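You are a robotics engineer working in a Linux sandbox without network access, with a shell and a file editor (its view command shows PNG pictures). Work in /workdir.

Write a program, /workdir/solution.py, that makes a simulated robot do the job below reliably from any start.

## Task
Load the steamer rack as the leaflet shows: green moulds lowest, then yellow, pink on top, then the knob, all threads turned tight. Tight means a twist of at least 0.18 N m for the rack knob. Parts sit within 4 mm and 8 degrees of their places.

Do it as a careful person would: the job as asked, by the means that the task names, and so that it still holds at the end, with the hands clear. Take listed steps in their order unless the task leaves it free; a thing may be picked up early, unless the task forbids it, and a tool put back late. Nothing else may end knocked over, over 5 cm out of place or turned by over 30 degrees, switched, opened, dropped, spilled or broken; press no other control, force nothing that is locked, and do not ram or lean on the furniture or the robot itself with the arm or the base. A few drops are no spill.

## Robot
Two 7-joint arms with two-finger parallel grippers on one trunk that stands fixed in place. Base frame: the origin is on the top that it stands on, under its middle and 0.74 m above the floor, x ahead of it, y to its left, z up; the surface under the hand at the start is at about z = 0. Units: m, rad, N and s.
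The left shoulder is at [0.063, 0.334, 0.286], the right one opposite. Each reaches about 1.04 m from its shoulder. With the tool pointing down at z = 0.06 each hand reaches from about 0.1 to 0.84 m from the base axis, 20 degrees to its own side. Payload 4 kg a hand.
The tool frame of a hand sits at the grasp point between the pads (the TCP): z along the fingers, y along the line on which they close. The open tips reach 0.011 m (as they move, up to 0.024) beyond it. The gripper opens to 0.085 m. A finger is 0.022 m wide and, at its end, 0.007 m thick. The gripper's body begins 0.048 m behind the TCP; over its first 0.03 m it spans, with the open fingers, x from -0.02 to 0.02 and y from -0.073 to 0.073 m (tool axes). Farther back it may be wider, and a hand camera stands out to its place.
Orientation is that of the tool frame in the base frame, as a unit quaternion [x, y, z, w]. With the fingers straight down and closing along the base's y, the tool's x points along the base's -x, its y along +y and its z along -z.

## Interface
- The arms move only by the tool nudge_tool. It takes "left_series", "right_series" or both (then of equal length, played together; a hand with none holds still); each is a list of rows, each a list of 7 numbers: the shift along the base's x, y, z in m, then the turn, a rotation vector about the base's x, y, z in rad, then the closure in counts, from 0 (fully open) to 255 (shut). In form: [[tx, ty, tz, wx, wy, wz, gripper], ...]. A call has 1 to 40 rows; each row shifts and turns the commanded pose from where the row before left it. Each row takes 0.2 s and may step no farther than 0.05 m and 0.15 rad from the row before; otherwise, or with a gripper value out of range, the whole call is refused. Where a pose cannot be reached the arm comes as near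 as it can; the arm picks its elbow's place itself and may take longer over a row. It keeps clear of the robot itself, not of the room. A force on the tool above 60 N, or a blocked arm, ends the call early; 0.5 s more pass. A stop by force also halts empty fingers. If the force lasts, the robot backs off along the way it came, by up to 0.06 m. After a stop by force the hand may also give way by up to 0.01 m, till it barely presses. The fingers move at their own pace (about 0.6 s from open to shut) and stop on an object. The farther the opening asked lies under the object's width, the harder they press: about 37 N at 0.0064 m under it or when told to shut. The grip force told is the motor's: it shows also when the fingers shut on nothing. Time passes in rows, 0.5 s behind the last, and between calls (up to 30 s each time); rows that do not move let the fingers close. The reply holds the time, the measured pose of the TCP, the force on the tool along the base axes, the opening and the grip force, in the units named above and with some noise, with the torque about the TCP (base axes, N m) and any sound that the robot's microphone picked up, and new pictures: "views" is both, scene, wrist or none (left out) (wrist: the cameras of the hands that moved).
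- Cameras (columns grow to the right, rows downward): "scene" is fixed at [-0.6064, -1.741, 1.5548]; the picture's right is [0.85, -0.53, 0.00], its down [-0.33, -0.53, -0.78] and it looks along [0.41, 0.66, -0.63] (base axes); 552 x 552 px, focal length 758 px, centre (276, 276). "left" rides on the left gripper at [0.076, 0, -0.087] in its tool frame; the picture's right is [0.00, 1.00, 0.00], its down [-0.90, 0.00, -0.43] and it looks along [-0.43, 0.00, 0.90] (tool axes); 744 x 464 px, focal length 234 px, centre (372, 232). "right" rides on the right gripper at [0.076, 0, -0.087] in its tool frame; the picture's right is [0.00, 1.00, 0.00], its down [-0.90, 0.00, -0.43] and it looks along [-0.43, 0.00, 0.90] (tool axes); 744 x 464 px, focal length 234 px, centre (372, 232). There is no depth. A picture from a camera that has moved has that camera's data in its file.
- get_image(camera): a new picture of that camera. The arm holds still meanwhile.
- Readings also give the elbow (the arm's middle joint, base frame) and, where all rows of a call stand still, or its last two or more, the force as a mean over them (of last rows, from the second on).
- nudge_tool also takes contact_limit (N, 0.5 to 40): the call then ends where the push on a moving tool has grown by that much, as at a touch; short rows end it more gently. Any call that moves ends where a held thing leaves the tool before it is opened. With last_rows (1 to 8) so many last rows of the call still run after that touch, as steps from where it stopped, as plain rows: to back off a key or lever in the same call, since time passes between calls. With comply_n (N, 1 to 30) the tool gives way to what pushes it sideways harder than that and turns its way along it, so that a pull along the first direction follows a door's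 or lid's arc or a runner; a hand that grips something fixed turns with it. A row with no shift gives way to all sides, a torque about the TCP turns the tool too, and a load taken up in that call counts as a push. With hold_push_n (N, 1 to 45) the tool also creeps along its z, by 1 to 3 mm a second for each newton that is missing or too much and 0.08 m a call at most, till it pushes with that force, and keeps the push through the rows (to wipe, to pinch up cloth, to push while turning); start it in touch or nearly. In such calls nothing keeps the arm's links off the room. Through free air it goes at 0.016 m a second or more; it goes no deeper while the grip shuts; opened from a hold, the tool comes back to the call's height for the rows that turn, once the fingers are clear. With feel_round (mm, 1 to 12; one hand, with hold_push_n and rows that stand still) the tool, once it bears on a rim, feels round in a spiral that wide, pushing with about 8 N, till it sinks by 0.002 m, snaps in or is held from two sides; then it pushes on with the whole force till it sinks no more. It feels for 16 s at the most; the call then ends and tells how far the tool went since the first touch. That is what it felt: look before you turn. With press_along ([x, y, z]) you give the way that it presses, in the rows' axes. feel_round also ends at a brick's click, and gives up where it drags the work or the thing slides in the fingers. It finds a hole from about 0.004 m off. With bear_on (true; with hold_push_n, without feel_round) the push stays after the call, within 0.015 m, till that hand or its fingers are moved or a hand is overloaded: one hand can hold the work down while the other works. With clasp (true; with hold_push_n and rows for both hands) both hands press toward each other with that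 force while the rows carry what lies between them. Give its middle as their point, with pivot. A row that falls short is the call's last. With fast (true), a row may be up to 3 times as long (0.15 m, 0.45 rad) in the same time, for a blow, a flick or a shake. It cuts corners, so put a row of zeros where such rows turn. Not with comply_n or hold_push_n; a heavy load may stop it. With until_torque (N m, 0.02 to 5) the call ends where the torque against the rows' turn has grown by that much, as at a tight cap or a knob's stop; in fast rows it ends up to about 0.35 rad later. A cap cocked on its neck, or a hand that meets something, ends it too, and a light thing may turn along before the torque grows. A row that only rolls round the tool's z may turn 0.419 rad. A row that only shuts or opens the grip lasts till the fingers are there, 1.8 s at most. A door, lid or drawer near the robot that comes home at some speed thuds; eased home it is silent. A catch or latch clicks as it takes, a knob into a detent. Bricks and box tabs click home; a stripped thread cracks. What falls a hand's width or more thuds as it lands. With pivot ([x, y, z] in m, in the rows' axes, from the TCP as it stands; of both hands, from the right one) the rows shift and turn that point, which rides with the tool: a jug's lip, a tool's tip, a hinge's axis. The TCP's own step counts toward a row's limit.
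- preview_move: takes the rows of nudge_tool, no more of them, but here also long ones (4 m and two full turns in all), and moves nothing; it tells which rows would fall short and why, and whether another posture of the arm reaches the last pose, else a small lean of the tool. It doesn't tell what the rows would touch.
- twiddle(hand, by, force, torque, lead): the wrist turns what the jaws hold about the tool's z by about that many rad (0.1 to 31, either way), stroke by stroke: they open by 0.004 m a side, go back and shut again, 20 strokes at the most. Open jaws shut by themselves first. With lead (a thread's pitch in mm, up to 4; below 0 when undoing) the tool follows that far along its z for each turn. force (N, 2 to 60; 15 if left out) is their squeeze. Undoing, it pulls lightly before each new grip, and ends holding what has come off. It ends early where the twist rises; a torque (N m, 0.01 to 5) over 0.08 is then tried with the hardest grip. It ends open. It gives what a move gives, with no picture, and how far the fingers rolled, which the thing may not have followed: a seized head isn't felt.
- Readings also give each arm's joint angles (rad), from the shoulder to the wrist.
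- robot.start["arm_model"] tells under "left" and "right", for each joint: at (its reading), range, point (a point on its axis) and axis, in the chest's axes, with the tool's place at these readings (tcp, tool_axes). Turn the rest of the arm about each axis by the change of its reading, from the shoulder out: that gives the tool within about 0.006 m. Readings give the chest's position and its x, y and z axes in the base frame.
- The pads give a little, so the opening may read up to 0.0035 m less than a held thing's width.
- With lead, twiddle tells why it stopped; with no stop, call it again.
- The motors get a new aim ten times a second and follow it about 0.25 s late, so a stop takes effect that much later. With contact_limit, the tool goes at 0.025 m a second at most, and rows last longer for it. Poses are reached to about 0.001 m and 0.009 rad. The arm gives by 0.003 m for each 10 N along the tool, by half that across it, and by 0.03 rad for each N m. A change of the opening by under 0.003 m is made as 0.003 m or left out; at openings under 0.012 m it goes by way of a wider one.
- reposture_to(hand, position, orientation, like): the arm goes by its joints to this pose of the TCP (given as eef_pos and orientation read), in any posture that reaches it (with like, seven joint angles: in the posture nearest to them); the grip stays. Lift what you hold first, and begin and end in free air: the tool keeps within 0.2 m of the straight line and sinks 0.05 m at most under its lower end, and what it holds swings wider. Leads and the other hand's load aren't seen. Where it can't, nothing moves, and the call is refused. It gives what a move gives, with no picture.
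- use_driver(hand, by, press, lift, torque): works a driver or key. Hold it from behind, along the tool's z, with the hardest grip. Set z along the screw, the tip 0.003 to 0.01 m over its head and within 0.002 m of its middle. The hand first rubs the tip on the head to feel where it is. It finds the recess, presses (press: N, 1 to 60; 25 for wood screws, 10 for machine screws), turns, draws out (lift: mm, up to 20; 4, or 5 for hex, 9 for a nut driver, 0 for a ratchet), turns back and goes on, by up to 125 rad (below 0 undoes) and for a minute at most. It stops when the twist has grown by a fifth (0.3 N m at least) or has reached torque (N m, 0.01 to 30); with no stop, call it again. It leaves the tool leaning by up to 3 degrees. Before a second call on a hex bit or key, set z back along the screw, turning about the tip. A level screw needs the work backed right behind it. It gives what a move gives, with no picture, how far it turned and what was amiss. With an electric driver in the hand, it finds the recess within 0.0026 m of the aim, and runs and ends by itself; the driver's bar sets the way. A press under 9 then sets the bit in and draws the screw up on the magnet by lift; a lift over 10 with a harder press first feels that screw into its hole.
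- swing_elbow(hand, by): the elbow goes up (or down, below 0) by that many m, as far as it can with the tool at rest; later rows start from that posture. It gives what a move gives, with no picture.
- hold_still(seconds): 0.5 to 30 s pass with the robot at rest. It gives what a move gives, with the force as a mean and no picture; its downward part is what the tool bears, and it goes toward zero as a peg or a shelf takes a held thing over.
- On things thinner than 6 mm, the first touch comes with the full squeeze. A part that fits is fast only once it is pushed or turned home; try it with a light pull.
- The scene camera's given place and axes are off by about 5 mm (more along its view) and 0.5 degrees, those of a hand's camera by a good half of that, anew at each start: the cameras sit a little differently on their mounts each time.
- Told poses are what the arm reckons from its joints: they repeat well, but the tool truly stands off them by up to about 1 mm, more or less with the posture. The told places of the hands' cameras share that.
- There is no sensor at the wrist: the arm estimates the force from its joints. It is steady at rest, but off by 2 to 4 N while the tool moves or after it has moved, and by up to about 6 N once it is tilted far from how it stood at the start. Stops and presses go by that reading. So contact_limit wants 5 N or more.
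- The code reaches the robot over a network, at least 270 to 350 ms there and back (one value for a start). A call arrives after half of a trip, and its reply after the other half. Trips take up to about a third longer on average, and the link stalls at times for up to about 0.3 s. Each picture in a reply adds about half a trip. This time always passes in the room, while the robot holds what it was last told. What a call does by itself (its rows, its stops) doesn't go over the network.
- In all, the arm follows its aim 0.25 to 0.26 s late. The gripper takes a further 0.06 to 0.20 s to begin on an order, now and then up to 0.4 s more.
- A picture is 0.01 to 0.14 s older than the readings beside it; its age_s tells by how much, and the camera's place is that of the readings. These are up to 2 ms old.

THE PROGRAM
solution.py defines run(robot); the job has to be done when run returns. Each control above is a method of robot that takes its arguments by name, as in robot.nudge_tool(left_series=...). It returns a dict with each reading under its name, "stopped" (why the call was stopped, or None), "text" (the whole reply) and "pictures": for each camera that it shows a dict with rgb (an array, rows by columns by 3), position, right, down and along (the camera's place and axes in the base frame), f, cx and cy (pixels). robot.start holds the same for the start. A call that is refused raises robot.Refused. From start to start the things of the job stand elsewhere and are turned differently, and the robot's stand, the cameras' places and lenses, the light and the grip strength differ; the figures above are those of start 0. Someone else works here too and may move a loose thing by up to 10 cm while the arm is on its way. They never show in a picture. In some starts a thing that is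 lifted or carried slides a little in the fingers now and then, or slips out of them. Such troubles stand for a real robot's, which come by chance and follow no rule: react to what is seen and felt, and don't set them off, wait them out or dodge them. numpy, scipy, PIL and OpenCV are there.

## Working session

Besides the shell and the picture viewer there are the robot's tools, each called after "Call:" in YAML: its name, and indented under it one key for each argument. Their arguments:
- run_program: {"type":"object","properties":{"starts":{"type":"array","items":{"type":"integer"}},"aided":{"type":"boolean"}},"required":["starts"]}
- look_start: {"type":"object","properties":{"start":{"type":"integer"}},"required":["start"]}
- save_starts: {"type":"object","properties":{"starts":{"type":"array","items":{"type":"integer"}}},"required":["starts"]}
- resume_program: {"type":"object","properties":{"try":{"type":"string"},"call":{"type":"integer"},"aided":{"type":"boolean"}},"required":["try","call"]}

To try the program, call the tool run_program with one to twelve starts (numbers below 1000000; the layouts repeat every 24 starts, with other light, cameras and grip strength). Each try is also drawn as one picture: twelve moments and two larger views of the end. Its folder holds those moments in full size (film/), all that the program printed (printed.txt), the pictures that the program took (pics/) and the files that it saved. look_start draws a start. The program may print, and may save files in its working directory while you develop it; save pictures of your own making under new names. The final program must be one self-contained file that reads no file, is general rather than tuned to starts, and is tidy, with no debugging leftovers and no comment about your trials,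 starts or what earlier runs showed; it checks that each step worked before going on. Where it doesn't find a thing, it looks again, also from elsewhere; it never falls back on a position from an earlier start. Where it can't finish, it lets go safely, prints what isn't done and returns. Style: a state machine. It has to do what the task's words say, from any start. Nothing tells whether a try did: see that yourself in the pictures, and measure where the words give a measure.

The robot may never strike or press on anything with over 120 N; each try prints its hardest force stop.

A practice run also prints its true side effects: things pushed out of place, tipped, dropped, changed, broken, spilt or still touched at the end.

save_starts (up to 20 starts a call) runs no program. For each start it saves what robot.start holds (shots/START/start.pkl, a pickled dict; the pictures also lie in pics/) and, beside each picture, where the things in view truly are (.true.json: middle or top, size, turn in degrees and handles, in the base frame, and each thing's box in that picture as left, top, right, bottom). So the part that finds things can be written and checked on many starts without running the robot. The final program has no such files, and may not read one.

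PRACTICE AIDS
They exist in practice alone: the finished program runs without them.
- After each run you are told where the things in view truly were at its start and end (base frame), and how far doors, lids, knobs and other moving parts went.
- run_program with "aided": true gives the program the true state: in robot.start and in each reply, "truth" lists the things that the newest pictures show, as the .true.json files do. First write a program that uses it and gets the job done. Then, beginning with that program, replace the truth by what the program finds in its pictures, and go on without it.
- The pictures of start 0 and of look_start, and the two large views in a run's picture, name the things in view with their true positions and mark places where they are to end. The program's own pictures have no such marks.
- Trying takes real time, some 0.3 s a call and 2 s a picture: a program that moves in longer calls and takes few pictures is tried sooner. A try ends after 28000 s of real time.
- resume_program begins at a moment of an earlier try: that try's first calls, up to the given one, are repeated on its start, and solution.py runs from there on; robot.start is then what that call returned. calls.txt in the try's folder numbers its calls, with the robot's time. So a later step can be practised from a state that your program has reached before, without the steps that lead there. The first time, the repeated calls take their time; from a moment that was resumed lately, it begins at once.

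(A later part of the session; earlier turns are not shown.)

View /workdir/pics/m_scene0.png

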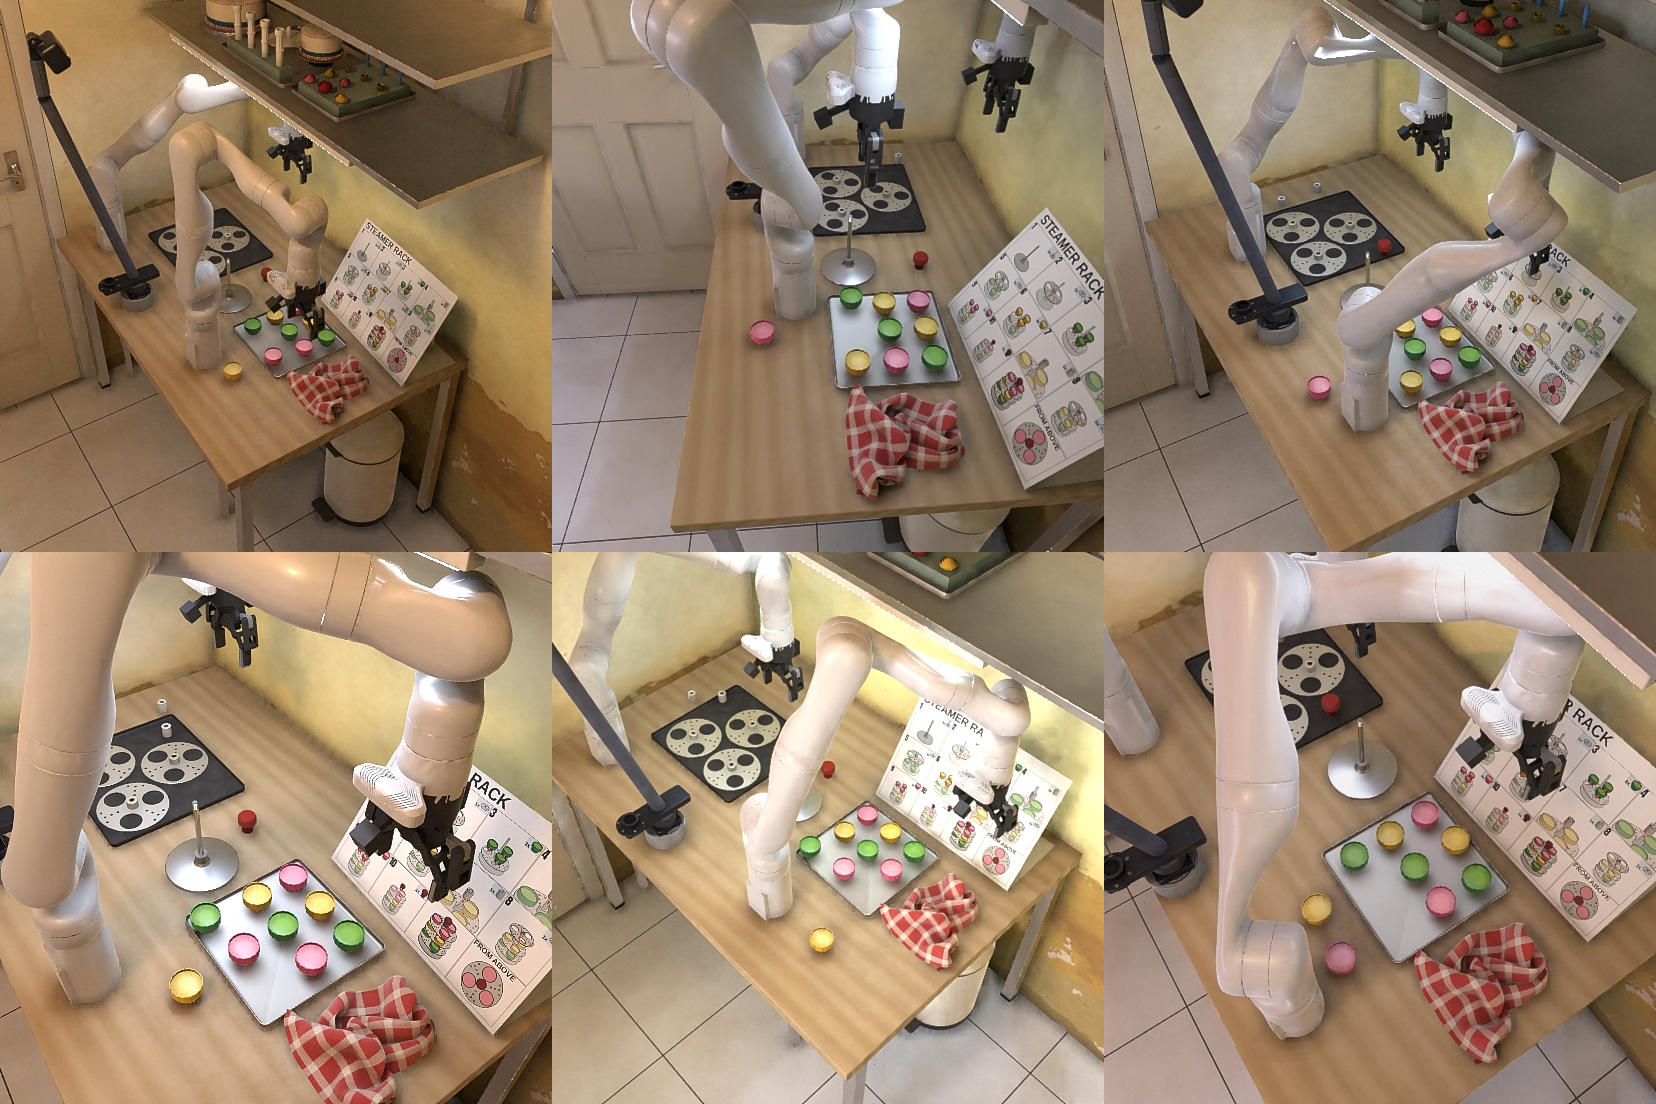

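```bash
cd /workdir; cat > summ2.py <<'E'
import json,pickle,numpy as np
for s in range(24):
    T={}
    for c in ['scene','left','right']:
        d=json.load(open(f'shots/{s}/pics/000_{c}.true.json'))
        for t in d['things']: T[(t['name'],tuple(t['centre']))]=t
    st=pickle.load(open(f'shots/{s}/start.pkl','rb'))
    print('==',s,'L',st['left_eef_pos'],'R',st['right_eef_pos'])
    g={}
    for t in T.values(): g.setdefault(t['name'],[]).append(t)
    o=''
    for n in sorted(g):
        o+=' '+n.replace(' cake mould','').replace('steamer ','').replace('rack ','')+':'+''.join('(%d,%d%s)'%(t['centre'][0]*1000,t['centre'][1]*1000,'^' if t['foot_top_z'][0]>0.002 else '')+('T' if t['tilt'] else '') for t in g[n])
    print('  ',o, set((t['name'],tuple(t['size'])) for t in T.values() if tuple(t['size']) not in [(0.052, 0.052, 0.034),(0.038, 0.038, 0.04),(0.022, 0.021, 0.026),(0.151, 0.151, 0.02),(0.14, 0.14, 0.162)]) or '')
E
python3 summ2.py
```

```text
== 0 L [0.5401, -0.0615, 0.3208] R [0.1637, -0.6576, 0.3336]
    green:(308,-390^)(230,-312^)(386,-468^) pink:(214,-451^)(308,-468^)(386,-312^) knob:(397,-123) spacer:(371,358)(434,363) plate:(258,217^)(258,53^)(399,135^) foot:(248,-143) yellow:(91,-436)(308,-312^)(386,-390^) 
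== 1 L [0.5403, -0.0596, 0.31] R [0.2064, -0.3144, 0.3461]
    green:(258,-440^)(186,-341^)(336,-518^) pink:(-12,-425)(258,-518^)(336,-362^) knob:(372,-223) spacer:(409,287)(320,287) plate:(196,164^)(196,0^)(337,82^) foot:(193,-212) yellow:(180,-518^)(258,-362^)(336,-440^) 
== 2 L [0.5204, 0.1567, 0.2477] R [0.4373, -0.3233, 0.2796]
    green:(241,-235^)(336,-318^) pink:(-3,-230)(258,-318^)(336,-162^) knob:(373,134^) spacer:(230,492)(354,506) leaflet:(497,-348) plate:(208,367^)(208,203^)(349,285^) foot:(239,-14) yellow:(180,-318^)(258,-162^)(336,-240^) {('steamer leaflet', (0.42, 0.193, 0.265))}
== 3 L [0.5435, -0.0082, 0.2851] R [0.4085, -0.6261, 0.3096]
    green:(358,-440^)(261,-350^)(436,-518^) pink:(280,-440^)(358,-518^)(436,-362^) knob:(451,-188) spacer:(469,189^)(512,294) plate:(292,166^)(291,2^)(432,83^) foot:(328,-220) yellow:(171,-445)(358,-362^)(436,-440^) 
== 4 L [0.3758, -0.0119, 0.2524] R [0.4047, -0.6096, 0.2506]
    green:(308,-390^)(216,-288^)(386,-468^) pink:(230,-390^)(308,-468^)(386,-312^) knob:(425,-129) spacer:(406,290^)(346,354) plate:(251,221^)(253,57^)(393,140^) foot:(300,-139) yellow:(63,-492)(308,-312^)(386,-390^) 
== 5 L [0.4465, 0.1088, 0.2496] R [0.4575, -0.2927, 0.3274]
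    green:(358,-240^)(280,-162^)(436,-318^) pink:(162,-307)(358,-318^)(436,-162^) knob:(426,158^) spacer:(408,516)(438,402^) plate:(308,367^)(308,203^)(449,285^) foot:(401,1) yellow:(173,-211)(358,-162^)(451,-236^) 
== 6 L [0.4419, 0.1271, 0.2808] R [0.4379, -0.322, 0.2709]
    green:(258,-240^)(181,-185^)(336,-318^) pink:(59,-204)(258,-318^)(336,-162^) knob:(352,138^) spacer:(370,534)(353,480) plate:(208,367^)(208,203^)(349,285^) foot:(190,4) yellow:(-19,-250)(258,-162^)(336,-240^) 
== 7 L [0.4336, 0.154, 0.2838] R [0.4638, -0.2835, 0.3029]
    green:(358,-240^)(280,-162^)(452,-311^) pink:(272,-235^)(358,-318^)(459,-154^) knob:(463,165^) spacer:(358,537)(504,497) plate:(308,367^)(308,203^)(449,285^) foot:(404,1) yellow:(280,-318^)(358,-162^)(436,-240^) 
== 8 L [0.45, 0.0947, 0.2995] R [0.4703, -0.2721, 0.2943]
    green:(358,-240^)(270,-159^)(436,-318^) pink:(280,-240^)(358,-318^)(436,-162^) knob:(455,168^) spacer:(403,537)(490,431^) plate:(292,364^)(299,200^)(436,287^) foot:(404,-5) yellow:(157,-282)(358,-162^)(436,-240^) 
== 9 L [0.376, -0.0013, 0.2712] R [0.463, -0.4976, 0.2818]
    green:(358,-440^)(280,-362^)(436,-518^) pink:(195,-498)(358,-518^)(436,-362^) knob:(448,-16^) spacer:(439,256^)(465,215^) plate:(267,164^)(289,1^)(418,101^) foot:(377,-216) yellow:(280,-518^)(358,-362^)(436,-440^) 
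== 10 L [0.5434, -0.0059, 0.314] R [0.4322, -0.4805, 0.3201]
    green:(358,-440^)(285,-349^)(436,-518^) pink:(259,-462^)(358,-518^)(461,-368^) knob:(447,-57^) spacer:(418,233^)(474,210^) plate:(290,168^)(292,4^)(432,87^) foot:(296,-196) yellow:(175,-413)(358,-362^)(436,-440^) 
== 11 L [0.5396, -0.0651, 0.3301] R [0.3381, -0.4971, 0.3193]
    green:(308,-390^)(212,-293^)(386,-468^) pink:(230,-390^)(308,-468^)(386,-312^) knob:(427,-158) spacer:(393,332)(372,259^) plate:(254,215^)(252,51^)(394,130^) foot:(286,-156) yellow:(230,-468^)(308,-312^)(386,-390^) 
== 12 L [0.5306, 0.1184, 0.3023] R [0.423, -0.18, 0.2895]
    green:(371,-237^)(294,-158^)(448,-316^) pink:(184,-212)(370,-315^)(450,-160^) knob:(463,165^) spacer:(446,415^)(412,490) plate:(308,367^)(308,203^)(449,285^) foot:(291,6) yellow:(89,-232)(372,-159^)(449,-238^) 
== 13 L [0.4379, 0.1398, 0.2917] R [0.5251, -0.2761, 0.2237]
    green:(358,-240^)(280,-162^)(436,-318^) pink:(167,-240)(358,-318^)(460,-137^) knob:(418,137^) spacer:(390,422^)(440,521) plate:(274,364^)(273,200^)(414,282^) foot:(419,7) yellow:(201,-349)(358,-162^)(436,-240^) 
== 14 L [0.5302, 0.1206, 0.3062] R [0.488, -0.2402, 0.2948]
    green:(358,-240^)(286,-184^)(436,-318^) pink:(163,-303)(358,-318^)(436,-162^) knob:(463,165^) spacer:(476,544)(474,429^) plate:(308,367^)(308,203^)(449,285^) foot:(402,-4) yellow:(280,-318^)(358,-162^)(436,-240^) 
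== 15 L [0.3762, -0.0265, 0.2717] R [0.4122, -0.6311, 0.2488]
    green:(322,-382^)(219,-300^)(399,-461^) pink:(245,-374^)(321,-460^)(400,-305^) knob:(427,-106) spacer:(392,242^)(335,363) plate:(258,217^)(258,53^)(399,135^) foot:(307,-163) yellow:(124,-425)(322,-304^)(400,-383^) 
== 16 L [0.5381, -0.0745, 0.2952] R [0.4736, -0.5846, 0.2809]
    green:(367,-432^)(288,-356^)(446,-509^) pink:(155,-528)(368,-510^)(444,-353^) knob:(433,-42^) spacer:(274,316)(423,324) plate:(280,161^)(279,-3^)(421,78^) foot:(304,-205) yellow:(150,-426)(366,-354^)(445,-431^) 
== 17 L [0.4489, 0.0959, 0.2226] R [0.4637, -0.2839, 0.2924]
    green:(268,-237^)(343,-318^) pink:(65,-235)(265,-315^)(371,-153^) knob:(365,137^) spacer:(377,531)(385,440^) leaflet:(521,-380) plate:(208,367^)(208,203^)(349,285^) foot:(256,0) yellow:(186,-239^)(271,-159^)(346,-240^) {('steamer leaflet', (0.42, 0.193, 0.265))}
== 18 L [0.5175, 0.166, 0.2486] R [0.4573, -0.294, 0.2762]
    green:(369,-235^)(289,-159^)(448,-312^) pink:(291,-237^)(370,-313^)(445,-156^) knob:(420,164^) spacer:(429,499)(279,513) leaflet:(618,-314) plate:(303,361^)(297,197^)(441,274^) foot:(377,2) yellow:(367,-157^)(447,-234^) {('steamer leaflet', (0.42, 0.193, 0.265))}
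== 19 L [0.5267, 0.1344, 0.2235] R [0.4834, -0.2483, 0.2805]
    green:(358,-240^)(280,-162^)(436,-318^) pink:(175,-265)(358,-318^)(454,-147^) knob:(443,166^) spacer:(455,556)(492,407^) plate:(308,367^)(308,203^)(449,285^) foot:(405,-6) yellow:(280,-318^)(358,-162^)(436,-240^) 
== 20 L [0.5242, 0.1427, 0.2236] R [0.4774, -0.3275, 0.2446]
    green:(308,-240^)(386,-318^) mould tray:(308,-240) pink:(230,-240^)(308,-318^)(386,-162^) knob:(384,162^) spacer:(279,511)(394,384^) leaflet:(562,-320) plate:(258,367^)(258,203^)(399,285^) foot:(261,6) yellow:(308,-162^)(407,-241^) {('steamer leaflet', (0.42, 0.193, 0.265)), ('mould tray', (0.25, 0.25, 0.013))}
== 21 L [0.5434, -0.0075, 0.3167] R [0.2939, -0.4577, 0.3272]
    green:(308,-390^)(230,-312^)(386,-468^) pink:(230,-390^)(308,-468^)(402,-287^) knob:(413,15^) spacer:(472,371)(305,345) plate:(258,217^)(258,53^)(399,135^) foot:(298,-157) yellow:(107,-460)(308,-312^)(386,-390^) 
== 22 L [0.5173, 0.1642, 0.2242] R [0.3175, -0.2015, 0.3427]
    green:(358,-240^)(280,-162^)(436,-318^) pink:(166,-319)(358,-318^)(436,-162^) knob:(434,166^) spacer:(463,389^)(484,436^) plate:(284,373^)(280,209^)(423,287^) foot:(418,-11) yellow:(280,-318^)(358,-162^)(436,-240^) 
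== 23 L [0.5343, 0.0997, 0.2244] R [0.4476, -0.3082, 0.3383]
    green:(358,-240^)(258,-180^)(461,-312^) pink:(358,-318^)(436,-162^) knob:(452,158^) spacer:(327,498)(497,488) leaflet:(611,-309) plate:(298,361^)(297,197^)(439,279^) foot:(426,-26) yellow:(289,-275^)(358,-162^)(436,-240^) {('steamer leaflet', (0.42, 0.193, 0.265))}
```

View /workdir/pics/m_scene1.png

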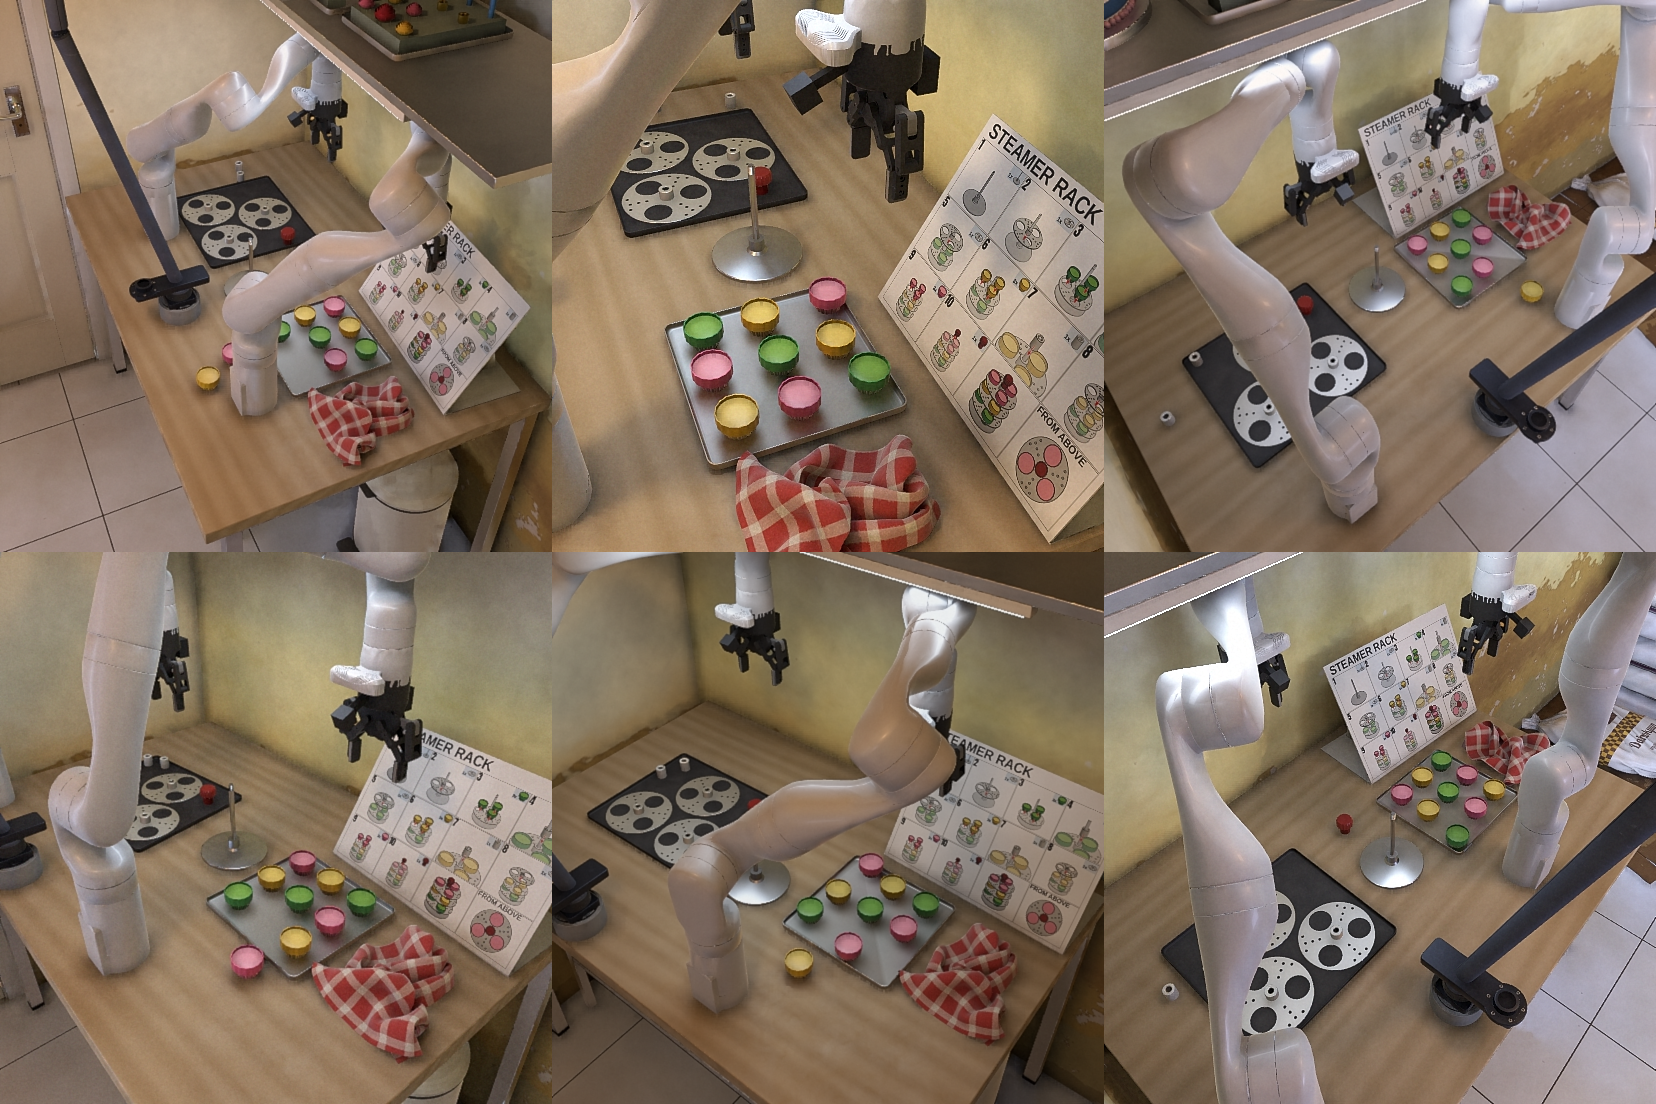

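Call:
look_start:
  start: 7

```text
t: 0.0
left_eef_pos: [0.4336, 0.154, 0.2838]
left_orientation: [-0.001, 1.0, 0.0, 0.001]
left_contact_force: [0.0, 0.0, 0.0]
left_moment: [0.0, 0.0, 0.0]
left_opening: 0.0853
left_finger_force: 0.0
left_joint angles: [-0.047, 0.346, -0.668, 1.595, 0.223, 1.276, 2.482]
left_elbow: [0.1988, 0.343, 0.683]
right_eef_pos: [0.4638, -0.2835, 0.3029]
right_orientation: [0.001, 1.0, 0.0, 0.001]
right_contact_force: [0.0, 0.0, 0.0]
right_moment: [0.0, 0.0, 0.0]
right_opening: 0.0853
right_finger_force: 0.1
right_joint angles: [-0.723, 0.641, -1.457, 1.559, 0.637, 1.511, 2.391]
right_elbow: [0.2371, -0.5008, 0.6271]
chest position: [-0.0001, -0.0002, 0.2858]
chest axes: [[1.0, -0.0004, 0.0], [0.0004, 1.0, 0.0], [0.0, 0.0, 1.0]]
pictures: runs/003_start7/pics/000_scene.png, runs/003_start7/pics/000_right.png, runs/003_start7/pics/000_left.png
```

```bash
cd /workdir; python3 -c "
from PIL import Image
im=Image.open('shots/7/pics/000_scene.png').crop((150,100,552,552)).resize((1206,1356),Image.LANCZOS); im.save('pics/z.png')
"
```

```text
(no output)
```

View /workdir/pics/z.png

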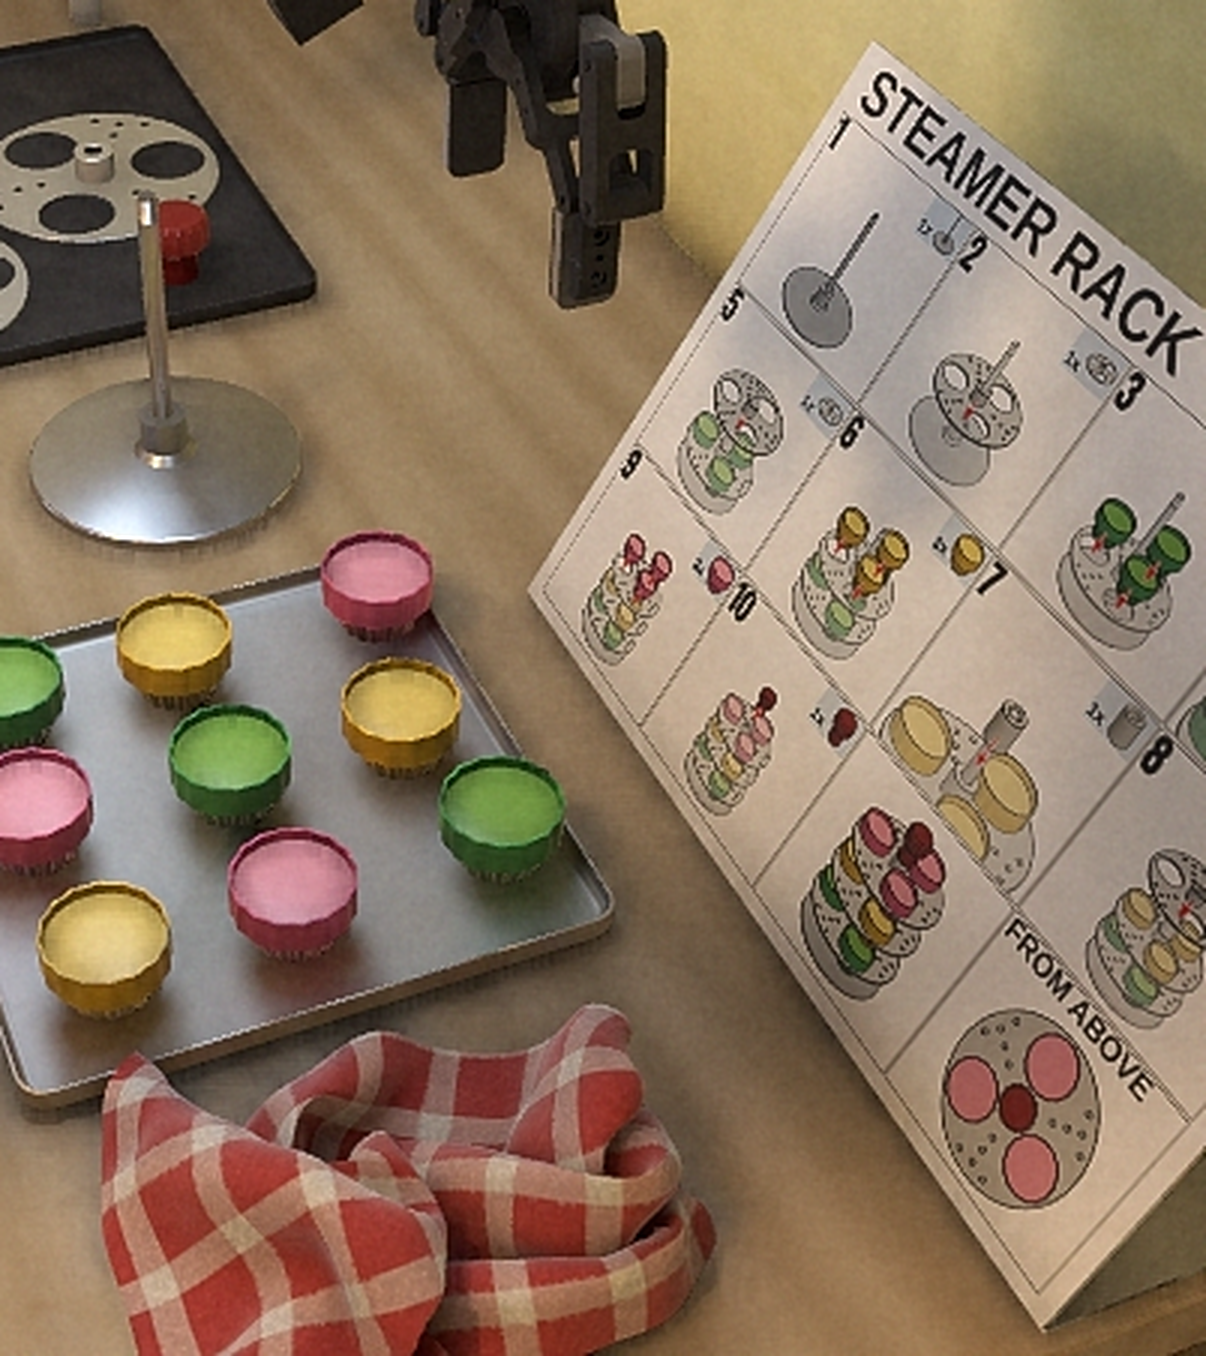

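```bash
mkdir -p /workdir/dev; cd /workdir; cat > dev/base.py <<'E'
import numpy as np, math, os, sys, time, json, pickle
from scipy.spatial.transform import Rotation as Rot
import cv2

DOWN=np.diag([-1.0,1.0,-1.0])
def Rz(a): return Rot.from_rotvec([0,0,a]).as_matrix()
def Ry(a): return Rot.from_rotvec([0,a,0]).as_matrix()
def Rx(a): return Rot.from_rotvec([a,0,0]).as_matrix()
CAM=np.array([0.076,0,-0.087])
class X:
    def __init__(s,robot):
        s.r=robot; s.last=robot.start; s.g={'left':0,'right':0}; s.n=0
    def pose(s,h):
        return np.array(s.last[h+'_eef_pos']),Rot.from_quat(s.last[h+'_orientation']).as_matrix()
    def rows(s,h,p,R,step=0.045,astep=0.14):
        p0,R0=s.pose(h)
        d=np.array(p)-p0; w=Rot.from_matrix(R@R0.T).as_rotvec()
        n=max(1,int(math.ceil(max(np.linalg.norm(d)/step,np.linalg.norm(w)/astep))))
        return [list(d/n)+list(w/n)+[s.g[h]]]*n
    def go(s,h,p,R=None,step=0.045,**kw):
        if R is None: R=s.pose(h)[1]
        rows=s.rows(h,p,R,step)
        for i in range(0,len(rows),40):
            s.last=s.r.nudge_tool(**{h+'_series':rows[i:i+40]},**kw)
        p1,R1=s.pose(h)
        print(h,'go',np.round(p,4),'err',np.round((p1-p)*1000,1),round(np.degrees(Rot.from_matrix(R@R1.T).magnitude()),2),'stop',s.last['stopped'],'F',s.last[h+'_contact_force'],'q',s.last[h+'_joint angles'],'t',s.last['t'])
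        return s.last
    def grip(s,h,g):
        s.g[h]=g
        s.last=s.r.nudge_tool(**{h+'_series':[[0,0,0,0,0,0,g]]})
        print(h,'grip',g,s.last[h+'_opening'],s.last[h+'_finger_force'],'F',s.last[h+'_contact_force'],s.last[h+'_eef_pos'],'t',s.last['t'])
    def pic(s,c,name):
        r=s.r.get_image(camera=c)
        p=r['pictures'][c]
        d=dict(p); d['truth']=r.get('truth'); d['read']={k:v for k,v in r.items() if k not in('pictures','truth')}
        pickle.dump(d,open(f'x_{name}.pkl','wb'))
        cv2.imwrite(f'x_{name}.png',np.asarray(p['rgb'])[...,::-1])
        return r
E
cat > dev/e1.py <<'E'
def run(robot):
    x=X(robot)
    print(os.getcwd(),os.listdir('.'), sys.version)
    print(robot.start.get('truth'))
    # leaflet
    for i,(y,z,xx) in enumerate([(-0.31,0.26,0.50),(-0.21,0.25,0.52),(-0.41,0.25,0.52)]):
        R=Ry(-1.0)@DOWN
        x.go('right',[xx,y,z+0.02],R)
        r=x.pic('right',f'leaf{i}')
    print(r['text'])
    x.pic('scene','sc1')
    x.go('right',[0.40,-0.31,0.25],DOWN)
    x.pic('right','tray')
    x.go('right',[0.39,-0.24,0.10],DOWN)
    x.pic('right','tray2')
    x.go('right',[0.39,-0.30,0.28],DOWN)
    x.go('left',[0.45,0.285,0.10],DOWN)
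    x.pic('left','plate')
    x.go('left',[0.50,0.285,0.05],DOWN)
    x.pic('left','plate2')
    x.go('left',[0.50,0.285,0.12],DOWN)
    x.go('left',[0.463,0.165,0.07],DOWN)
    x.pic('left','knob')
    x.go('left',[0.463,0.165,0.15],DOWN)
    x.go('left',[0.504,0.497,0.15],DOWN)
    x.go('left',[0.504,0.497,0.05],DOWN)
    x.pic('left','spacer')
    x.go('left',[0.45,0.3,0.25],DOWN)
    x.go('left',[0.404,0.001,0.25],DOWN)
    x.go('left',[0.404,0.001,0.18],DOWN)
    x.pic('left','rod')
    x.go('left',[0.48,0.001,0.19],DOWN)
    x.pic('left','rod2')
    x.go('left',[0.404,0.15,0.22],DOWN)
    x.pic('left','rod3')
    x.pic('scene','sc2')
E
cat dev/base.py dev/e1.py > solution.py
```

```text
(no output)
```

Call:
run_program:
  starts: [7]
  aided: true

```text
start 7: the program ran to its end; ended at 44 s after 32 calls; force stops 0; side effects: none; picture: runs/004_start7/film.png
truly, at the start (base frame, m): steamer rack foot middle [0.404, 0.001, 0.081], turned -52.0 degrees; steamer plate middle [0.308, 0.367, 0.014], turned -90.0 degrees; green cake mould middle [0.358, -0.24, 0.021], turned -90.0 degrees; green cake mould middle [0.28, -0.162, 0.021], turned -90.0 degrees; green cake mould middle [0.452, -0.311, 0.021], turned 166.0 degrees; rack spacer middle [0.358, 0.537, 0.013], turned -117.0 degrees; steamer plate middle [0.308, 0.203, 0.014], turned -90.0 degrees; yellow cake mould middle [0.28, -0.318, 0.021], turned -90.0 degrees; yellow cake mould middle [0.358, -0.162, 0.021], turned -90.0 degrees; yellow cake mould middle [0.436, -0.24, 0.021], turned -90.0 degrees; rack spacer middle [0.504, 0.497, 0.013], turned -67.0 degrees; steamer plate middle [0.449, 0.285, 0.014], turned -90.0 degrees; pink cake mould middle [0.272, -0.235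, 0.021], turned -7.0 degrees; pink cake mould middle [0.358, -0.318, 0.021], turned -90.0 degrees; pink cake mould middle [0.459, -0.154, 0.021], turned -38.0 degrees; rack knob middle [0.463, 0.165, 0.024], turned -90.0 degrees
truly, at the end (base frame, m): steamer rack foot middle [0.404, 0.001, 0.081], turned -52.0 degrees; steamer plate middle [0.308, 0.367, 0.014], turned -90.0 degrees; green cake mould middle [0.358, -0.24, 0.021], turned -90.0 degrees; green cake mould middle [0.28, -0.162, 0.021], turned -90.0 degrees; green cake mould middle [0.452, -0.311, 0.021], turned 166.0 degrees; rack spacer middle [0.358, 0.537, 0.013], turned -117.0 degrees; steamer plate middle [0.308, 0.203, 0.014], turned -90.0 degrees; yellow cake mould middle [0.28, -0.318, 0.021], turned -90.0 degrees; yellow cake mould middle [0.358, -0.162, 0.021], turned -90.0 degrees; yellow cake mould middle [0.436, -0.24, 0.021], turned -90.0 degrees; rack spacer middle [0.504, 0.497, 0.013], turned -67.0 degrees; steamer plate middle [0.449, 0.285, 0.014], turned -90.0 degrees; pink cake mould middle [0.272, -0.235, 0.021], turned -7.0 degrees; pink cake mould middle [0.358, -0.318, 0.021], turned -90.0 degrees; pink cake mould middle [0.459, -0.154, 0.021], turned -38.0 degrees; rack knob middle [0.463, 0.165, 0.024], turned -90.0 degrees
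 0.2] q [-1.018, 0.815, -1.852, 2.508, 1.974, 1.23, 1.244] t 3.2
right go [ 0.52 -0.21  0.27] err [-0.1  0.7  0.6] 0.19 stop None F [0.6, -0.4, -0.8] q [-0.501, 0.735, -1.583, 2.391, 1.936, 1.374, 1.023] t 5.2
right go [ 0.52 -0.41  0.27] err [ 0.   0.6 -0.6] 0.24 stop None F [0.4, 0.3, -0.6] q [-1.374, 0.99, -1.824, 2.443, 2.075, 0.995, 1.588] t 8.4
taken
right go [ 0.4  -0.31  0.25] err [0.  0.  0.4] 0.36 stop None F [-0.4, 0.6, 0.3] q [-0.929, 0.766, -1.716, 1.874, 0.77, 1.449, 2.185] t 12.1
right go [ 0.39 -0.24  0.1 ] err [-0.3 -0.5 -0.3] 0.36 stop None F [0.0, -1.0, -0.4] q [-0.574, 0.909, -1.36, 2.117, 1.051, 1.087, 1.801] t 14.9
right go [ 0.39 -0.3   0.28] err [ 0.2 -0.9  1.4] 0.2 stop None F [-0.8, 0.4, -1.1] q [-0.939, 0.726, -1.773, 1.822, 0.709, 1.515, 2.196] t 17.3
left go [0.45  0.285 0.1  ] err [-0.3  0.5 -0.3] 0.11 stop None F [-1.8, 0.9, 1.4] q [-0.271, 0.56, -0.532, 1.972, 0.419, 0.719, 2.625] t 19.3
left go [0.5   0.285 0.05 ] err [ 0.2 -0.6  0.2] 0.11 stop None F [-1.2, 1.3, 0.7] q [-0.208, 0.731, -0.466, 1.843, 0.494, 0.686, 2.595] t 21.2
left go [0.5   0.285 0.12 ] err [-0.3  0.   0.4] 0.26 stop None F [-1.2, 1.1, 0.8] q [-0.258, 0.606, -0.536, 1.787, 0.398, 0.855, 2.677] t 23.0
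left go [0.463 0.165 0.07 ] err [0.1 0.3 0. ] 0.16 stop None F [-1.8, 1.0, -0.3] q [0.059, 0.682, -0.482, 1.854, 0.457, 0.717, 2.34] t 24.8
left go [0.463 0.165 0.15 ] err [ 0.1 -0.2  0.4] 0.23 stop None F [0.0, 0.5, 0.3] q [0.005, 0.546, -0.555, 1.77, 0.346, 0.923, 2.436] t 26.7
left go [0.504 0.497 0.15 ] err [ 0.6 -1.1 -1. ] 0.36 stop None F [0.1, 0.4, -0.7] q [-0.894, 0.744, -0.909, 1.63, 0.651, 1.096, 2.944] t 29.8
left go [0.504 0.497 0.05 ] err [-0.7  1.1  0.2] 0.16 stop None F [-1.2, 0.1, -0.6] q [-0.841, 0.887, -0.791, 1.721, 0.787, 0.885, 2.847] t 32.1
left go [0.45 0.3  0.25] err [ 0.3 -0.1  0.1] 0.16 stop None F [0.1, -1.0, -0.6] q [-0.674, 0.454, -1.072, 1.73, 0.424, 1.213, 2.634] t 35.0
left go [0.404 0.001 0.25 ] err [-0.4 -0.1 -0.8] 0.36 stop None F [-1.1, 0.6, -1.0] q [0.223, 0.614, -0.93, 1.45, 0.501, 1.328, 1.955] t 37.3
left go [0.404 0.001 0.18 ] err [0.4 0.4 0.5] 0.26 stop None F [-1.5, 0.6, 1.1] q [0.234, 0.686, -0.883, 1.576, 0.562, 1.154, 1.901] t 38.5
left go [0.48  0.001 0.19 ] err [ 0.3  0.6 -0.5] 0.43 stop None F [0.0, 0.5, -0.8] q [0.218, 0.785, -0.857, 1.34, 0.586, 1.278, 2.051] t 40.2
left go [0.404 0.15  0.22 ] err [-0.1 -1.1  0.3] 0.62 stop None F [-0.7, 0.9, -0.2] q [-0.236, 0.468, -1.018, 1.801, 0.442, 1.115, 2.203] t 43.2
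```

```bash
cd /workdir/runs/004_start7; ls . pics; head -c 1500 printed.txt; cat calls.txt | head -5; python3 -c "
from PIL import Image
ims=[Image.open(f'x_leaf{i}.png').rotate(180) for i in range(3)]
ims[0].resize((1488,928),Image.LANCZOS).save('/workdir/pics/z.png')
"
```

```text
.:
calls.txt
film
film.png
pics
printed.txt
solution.py
x_knob.pkl
x_knob.png
x_leaf0.pkl
x_leaf0.png
x_leaf1.pkl
x_leaf1.png
x_leaf2.pkl
x_leaf2.png
x_plate.pkl
x_plate.png
x_plate2.pkl
x_plate2.png
x_rod.pkl
x_rod.png
x_rod2.pkl
x_rod2.png
x_rod3.pkl
x_rod3.png
x_sc1.pkl
x_sc1.png
x_sc2.pkl
x_sc2.png
x_spacer.pkl
x_spacer.png
x_tray.pkl
x_tray.png
x_tray2.pkl
x_tray2.png

pics:
000_left.json
000_left.png
000_right.json
000_right.png
000_scene.json
000_scene.png
002_right.json
002_right.png
005_right.json
005_right.png
007_right.json
007_right.png
008_scene.json
008_scene.png
010_right.json
010_right.png
013_right.json
013_right.png
016_left.json
016_left.png
019_left.json
019_left.png
022_left.json
022_left.png
028_left.json
028_left.png
033_left.json
033_left.png
035_left.json
035_left.png
038_left.json
038_left.png
039_scene.json
039_scene.png
/workdir/runs/004_start7 ['.link', 'solution.py', 'printed.txt', 'pics'] 3.13.15 (main, Aug  5 2026, 12:25:43) [GCC 15.3.0]
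[{'name': 'steamer rack foot', 'centre': [0.404, 0.001, 0.081], 'size': [0.14, 0.14, 0.162], 'yaw': -52.0, 'tilt': 0, 'foot_top_z': [0.0, 0.162]}, {'name': 'steamer plate', 'centre': [0.308, 0.367, 0.014], 'size': [0.151, 0.151, 0.02], 'yaw': -90.0, 'tilt': 0, 'foot_top_z': [0.004, 0.024]}, {'name': 'green cake mould', 'centre': [0.358, -0.24, 0.021], 'size': [0.052, 0.052, 0.034], 'yaw': -90.0, 'tilt': 0, 'foot_top_z': [0.004, 0.038]}, {'name': 'green cake mould', 'centre': [0.28, -0.162, 0.021], 'size': [0.052, 0.052, 0.034], 'yaw': -90.0, 'tilt': 0, 'foot_top_z': [0.004, 0.038]}, {'name': 'green cake mould', 'centre': [0.452, -0.311, 0.021], 'size': [0.052, 0.052, 0.034], 'yaw': 166.0, 'tilt': 0, 'foot_top_z': [0.004, 0.038]}, {'name': 'rack spacer', 'centre': [0.358, 0.537, 0.013], 'size': [0.022, 0.021, 0.026], 'yaw': -117.0, 'tilt': 0, 'foot_top_z': [0.0, 0.026]}, {'name': 'steamer plate', 'centre': [0.308, 0.203, 0.014], 'size': [0.151, 0.151, 0.02], 'yaw': -90.0, 'tilt': 0, 'foot_top_z': [0.004, 0.024]}, {'name': 'yellow cake mould', 'centre': [0.28, -0.318, 0.021], 'size': [0.052, 0.052, 0.034], 'yaw': -90.0, 'tilt': 0, 'foot_top_z': [0.004, 0.038]}, {'name': 'yellow cake mould', 'centre': [0.358, -0.162, 0.021], 'size': [0.052, 0.052, 0.034], 'yaw': -90.0, 'tilt': 0, 'foot_top_z': [0.004, 0.038]}, {'name': 'yellow cake mould', 'centre': [0.436,1 3.2 s nudge_tool
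2 3.5 s get_image
3 5.2 s nudge_tool
4 5.7 s get_image
5 8.4 s nudge_tool
```

View /workdir/pics/z.png

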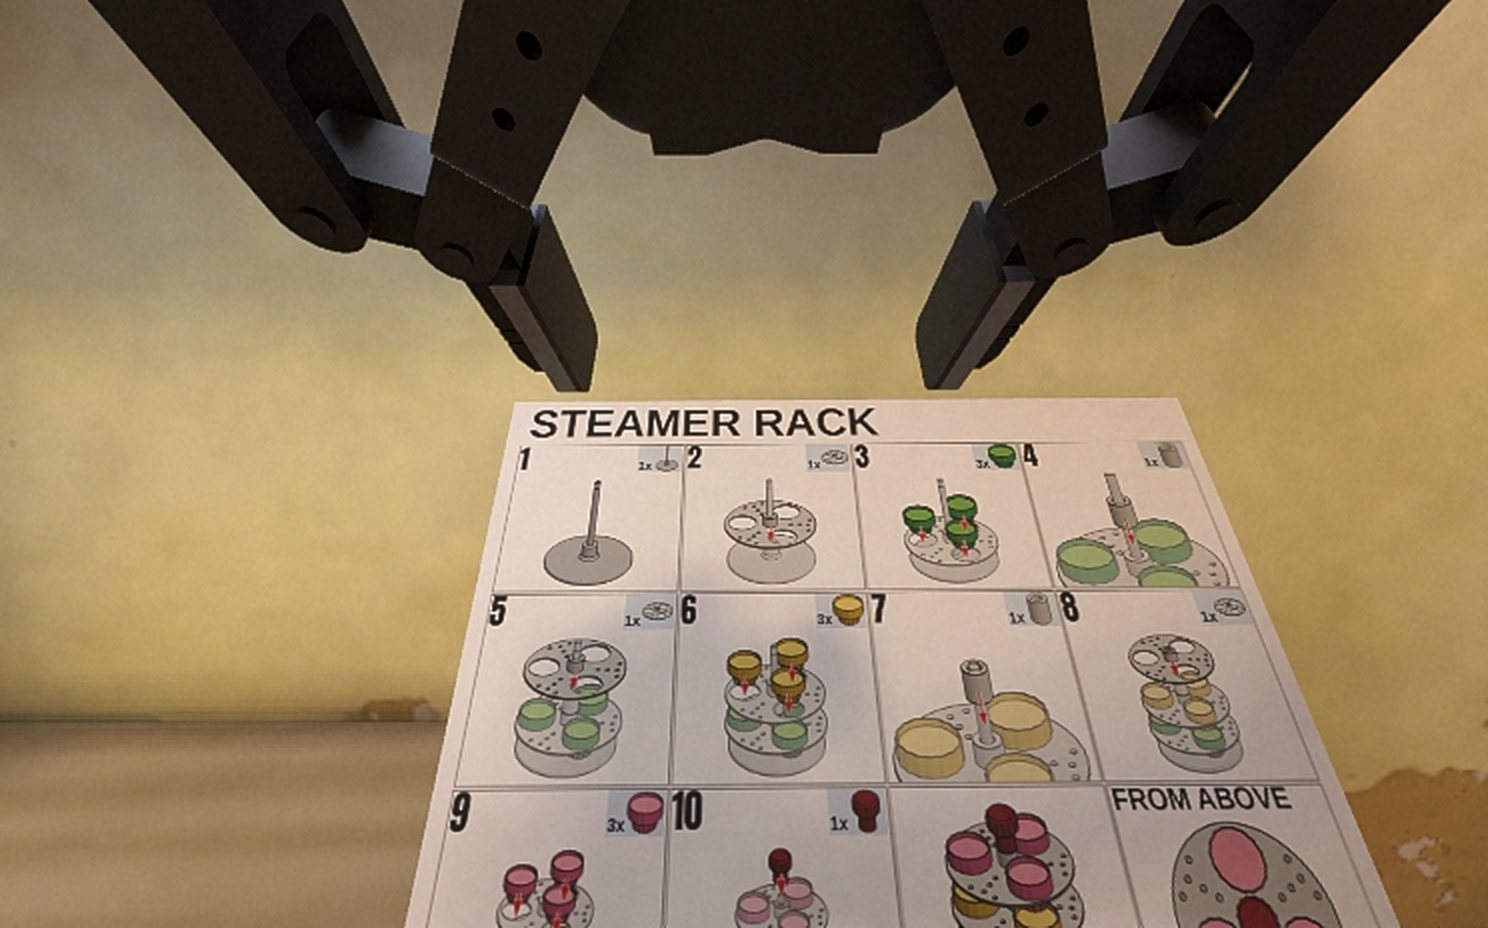

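```bash
cd /workdir; cat > dev/mont.py <<'E'
import sys
from PIL import Image
# usage: mont.py out cols scale file[:x0,y0,x1,y1] ...
out,cols,sc=sys.argv[1],int(sys.argv[2]),float(sys.argv[3])
ims=[]
for a in sys.argv[4:]:
    f,*b=a.split(':'); im=Image.open(f).convert('RGB')
    if b: im=im.crop(tuple(int(v) for v in b[0].split(',')))
    ims.append(im.resize((int(im.width*sc),int(im.height*sc)),Image.BICUBIC if sc>=1 else Image.LANCZOS))
w=max(i.width for i in ims);h=max(i.height for i in ims)
M=Image.new('RGB',(w*cols,h*((len(ims)+cols-1)//cols)))
for k,i in enumerate(ims): M.paste(i,((k%cols)*w,(k//cols)*h))
M.save(out)
E
cd runs/004_start7; python3 ../../dev/mont.py ../../pics/z.png 2 1 x_tray.png x_tray2.png x_plate.png x_plate2.png x_knob.png x_spacer.png x_rod.png x_rod3.png
```

```text
(no output)
```

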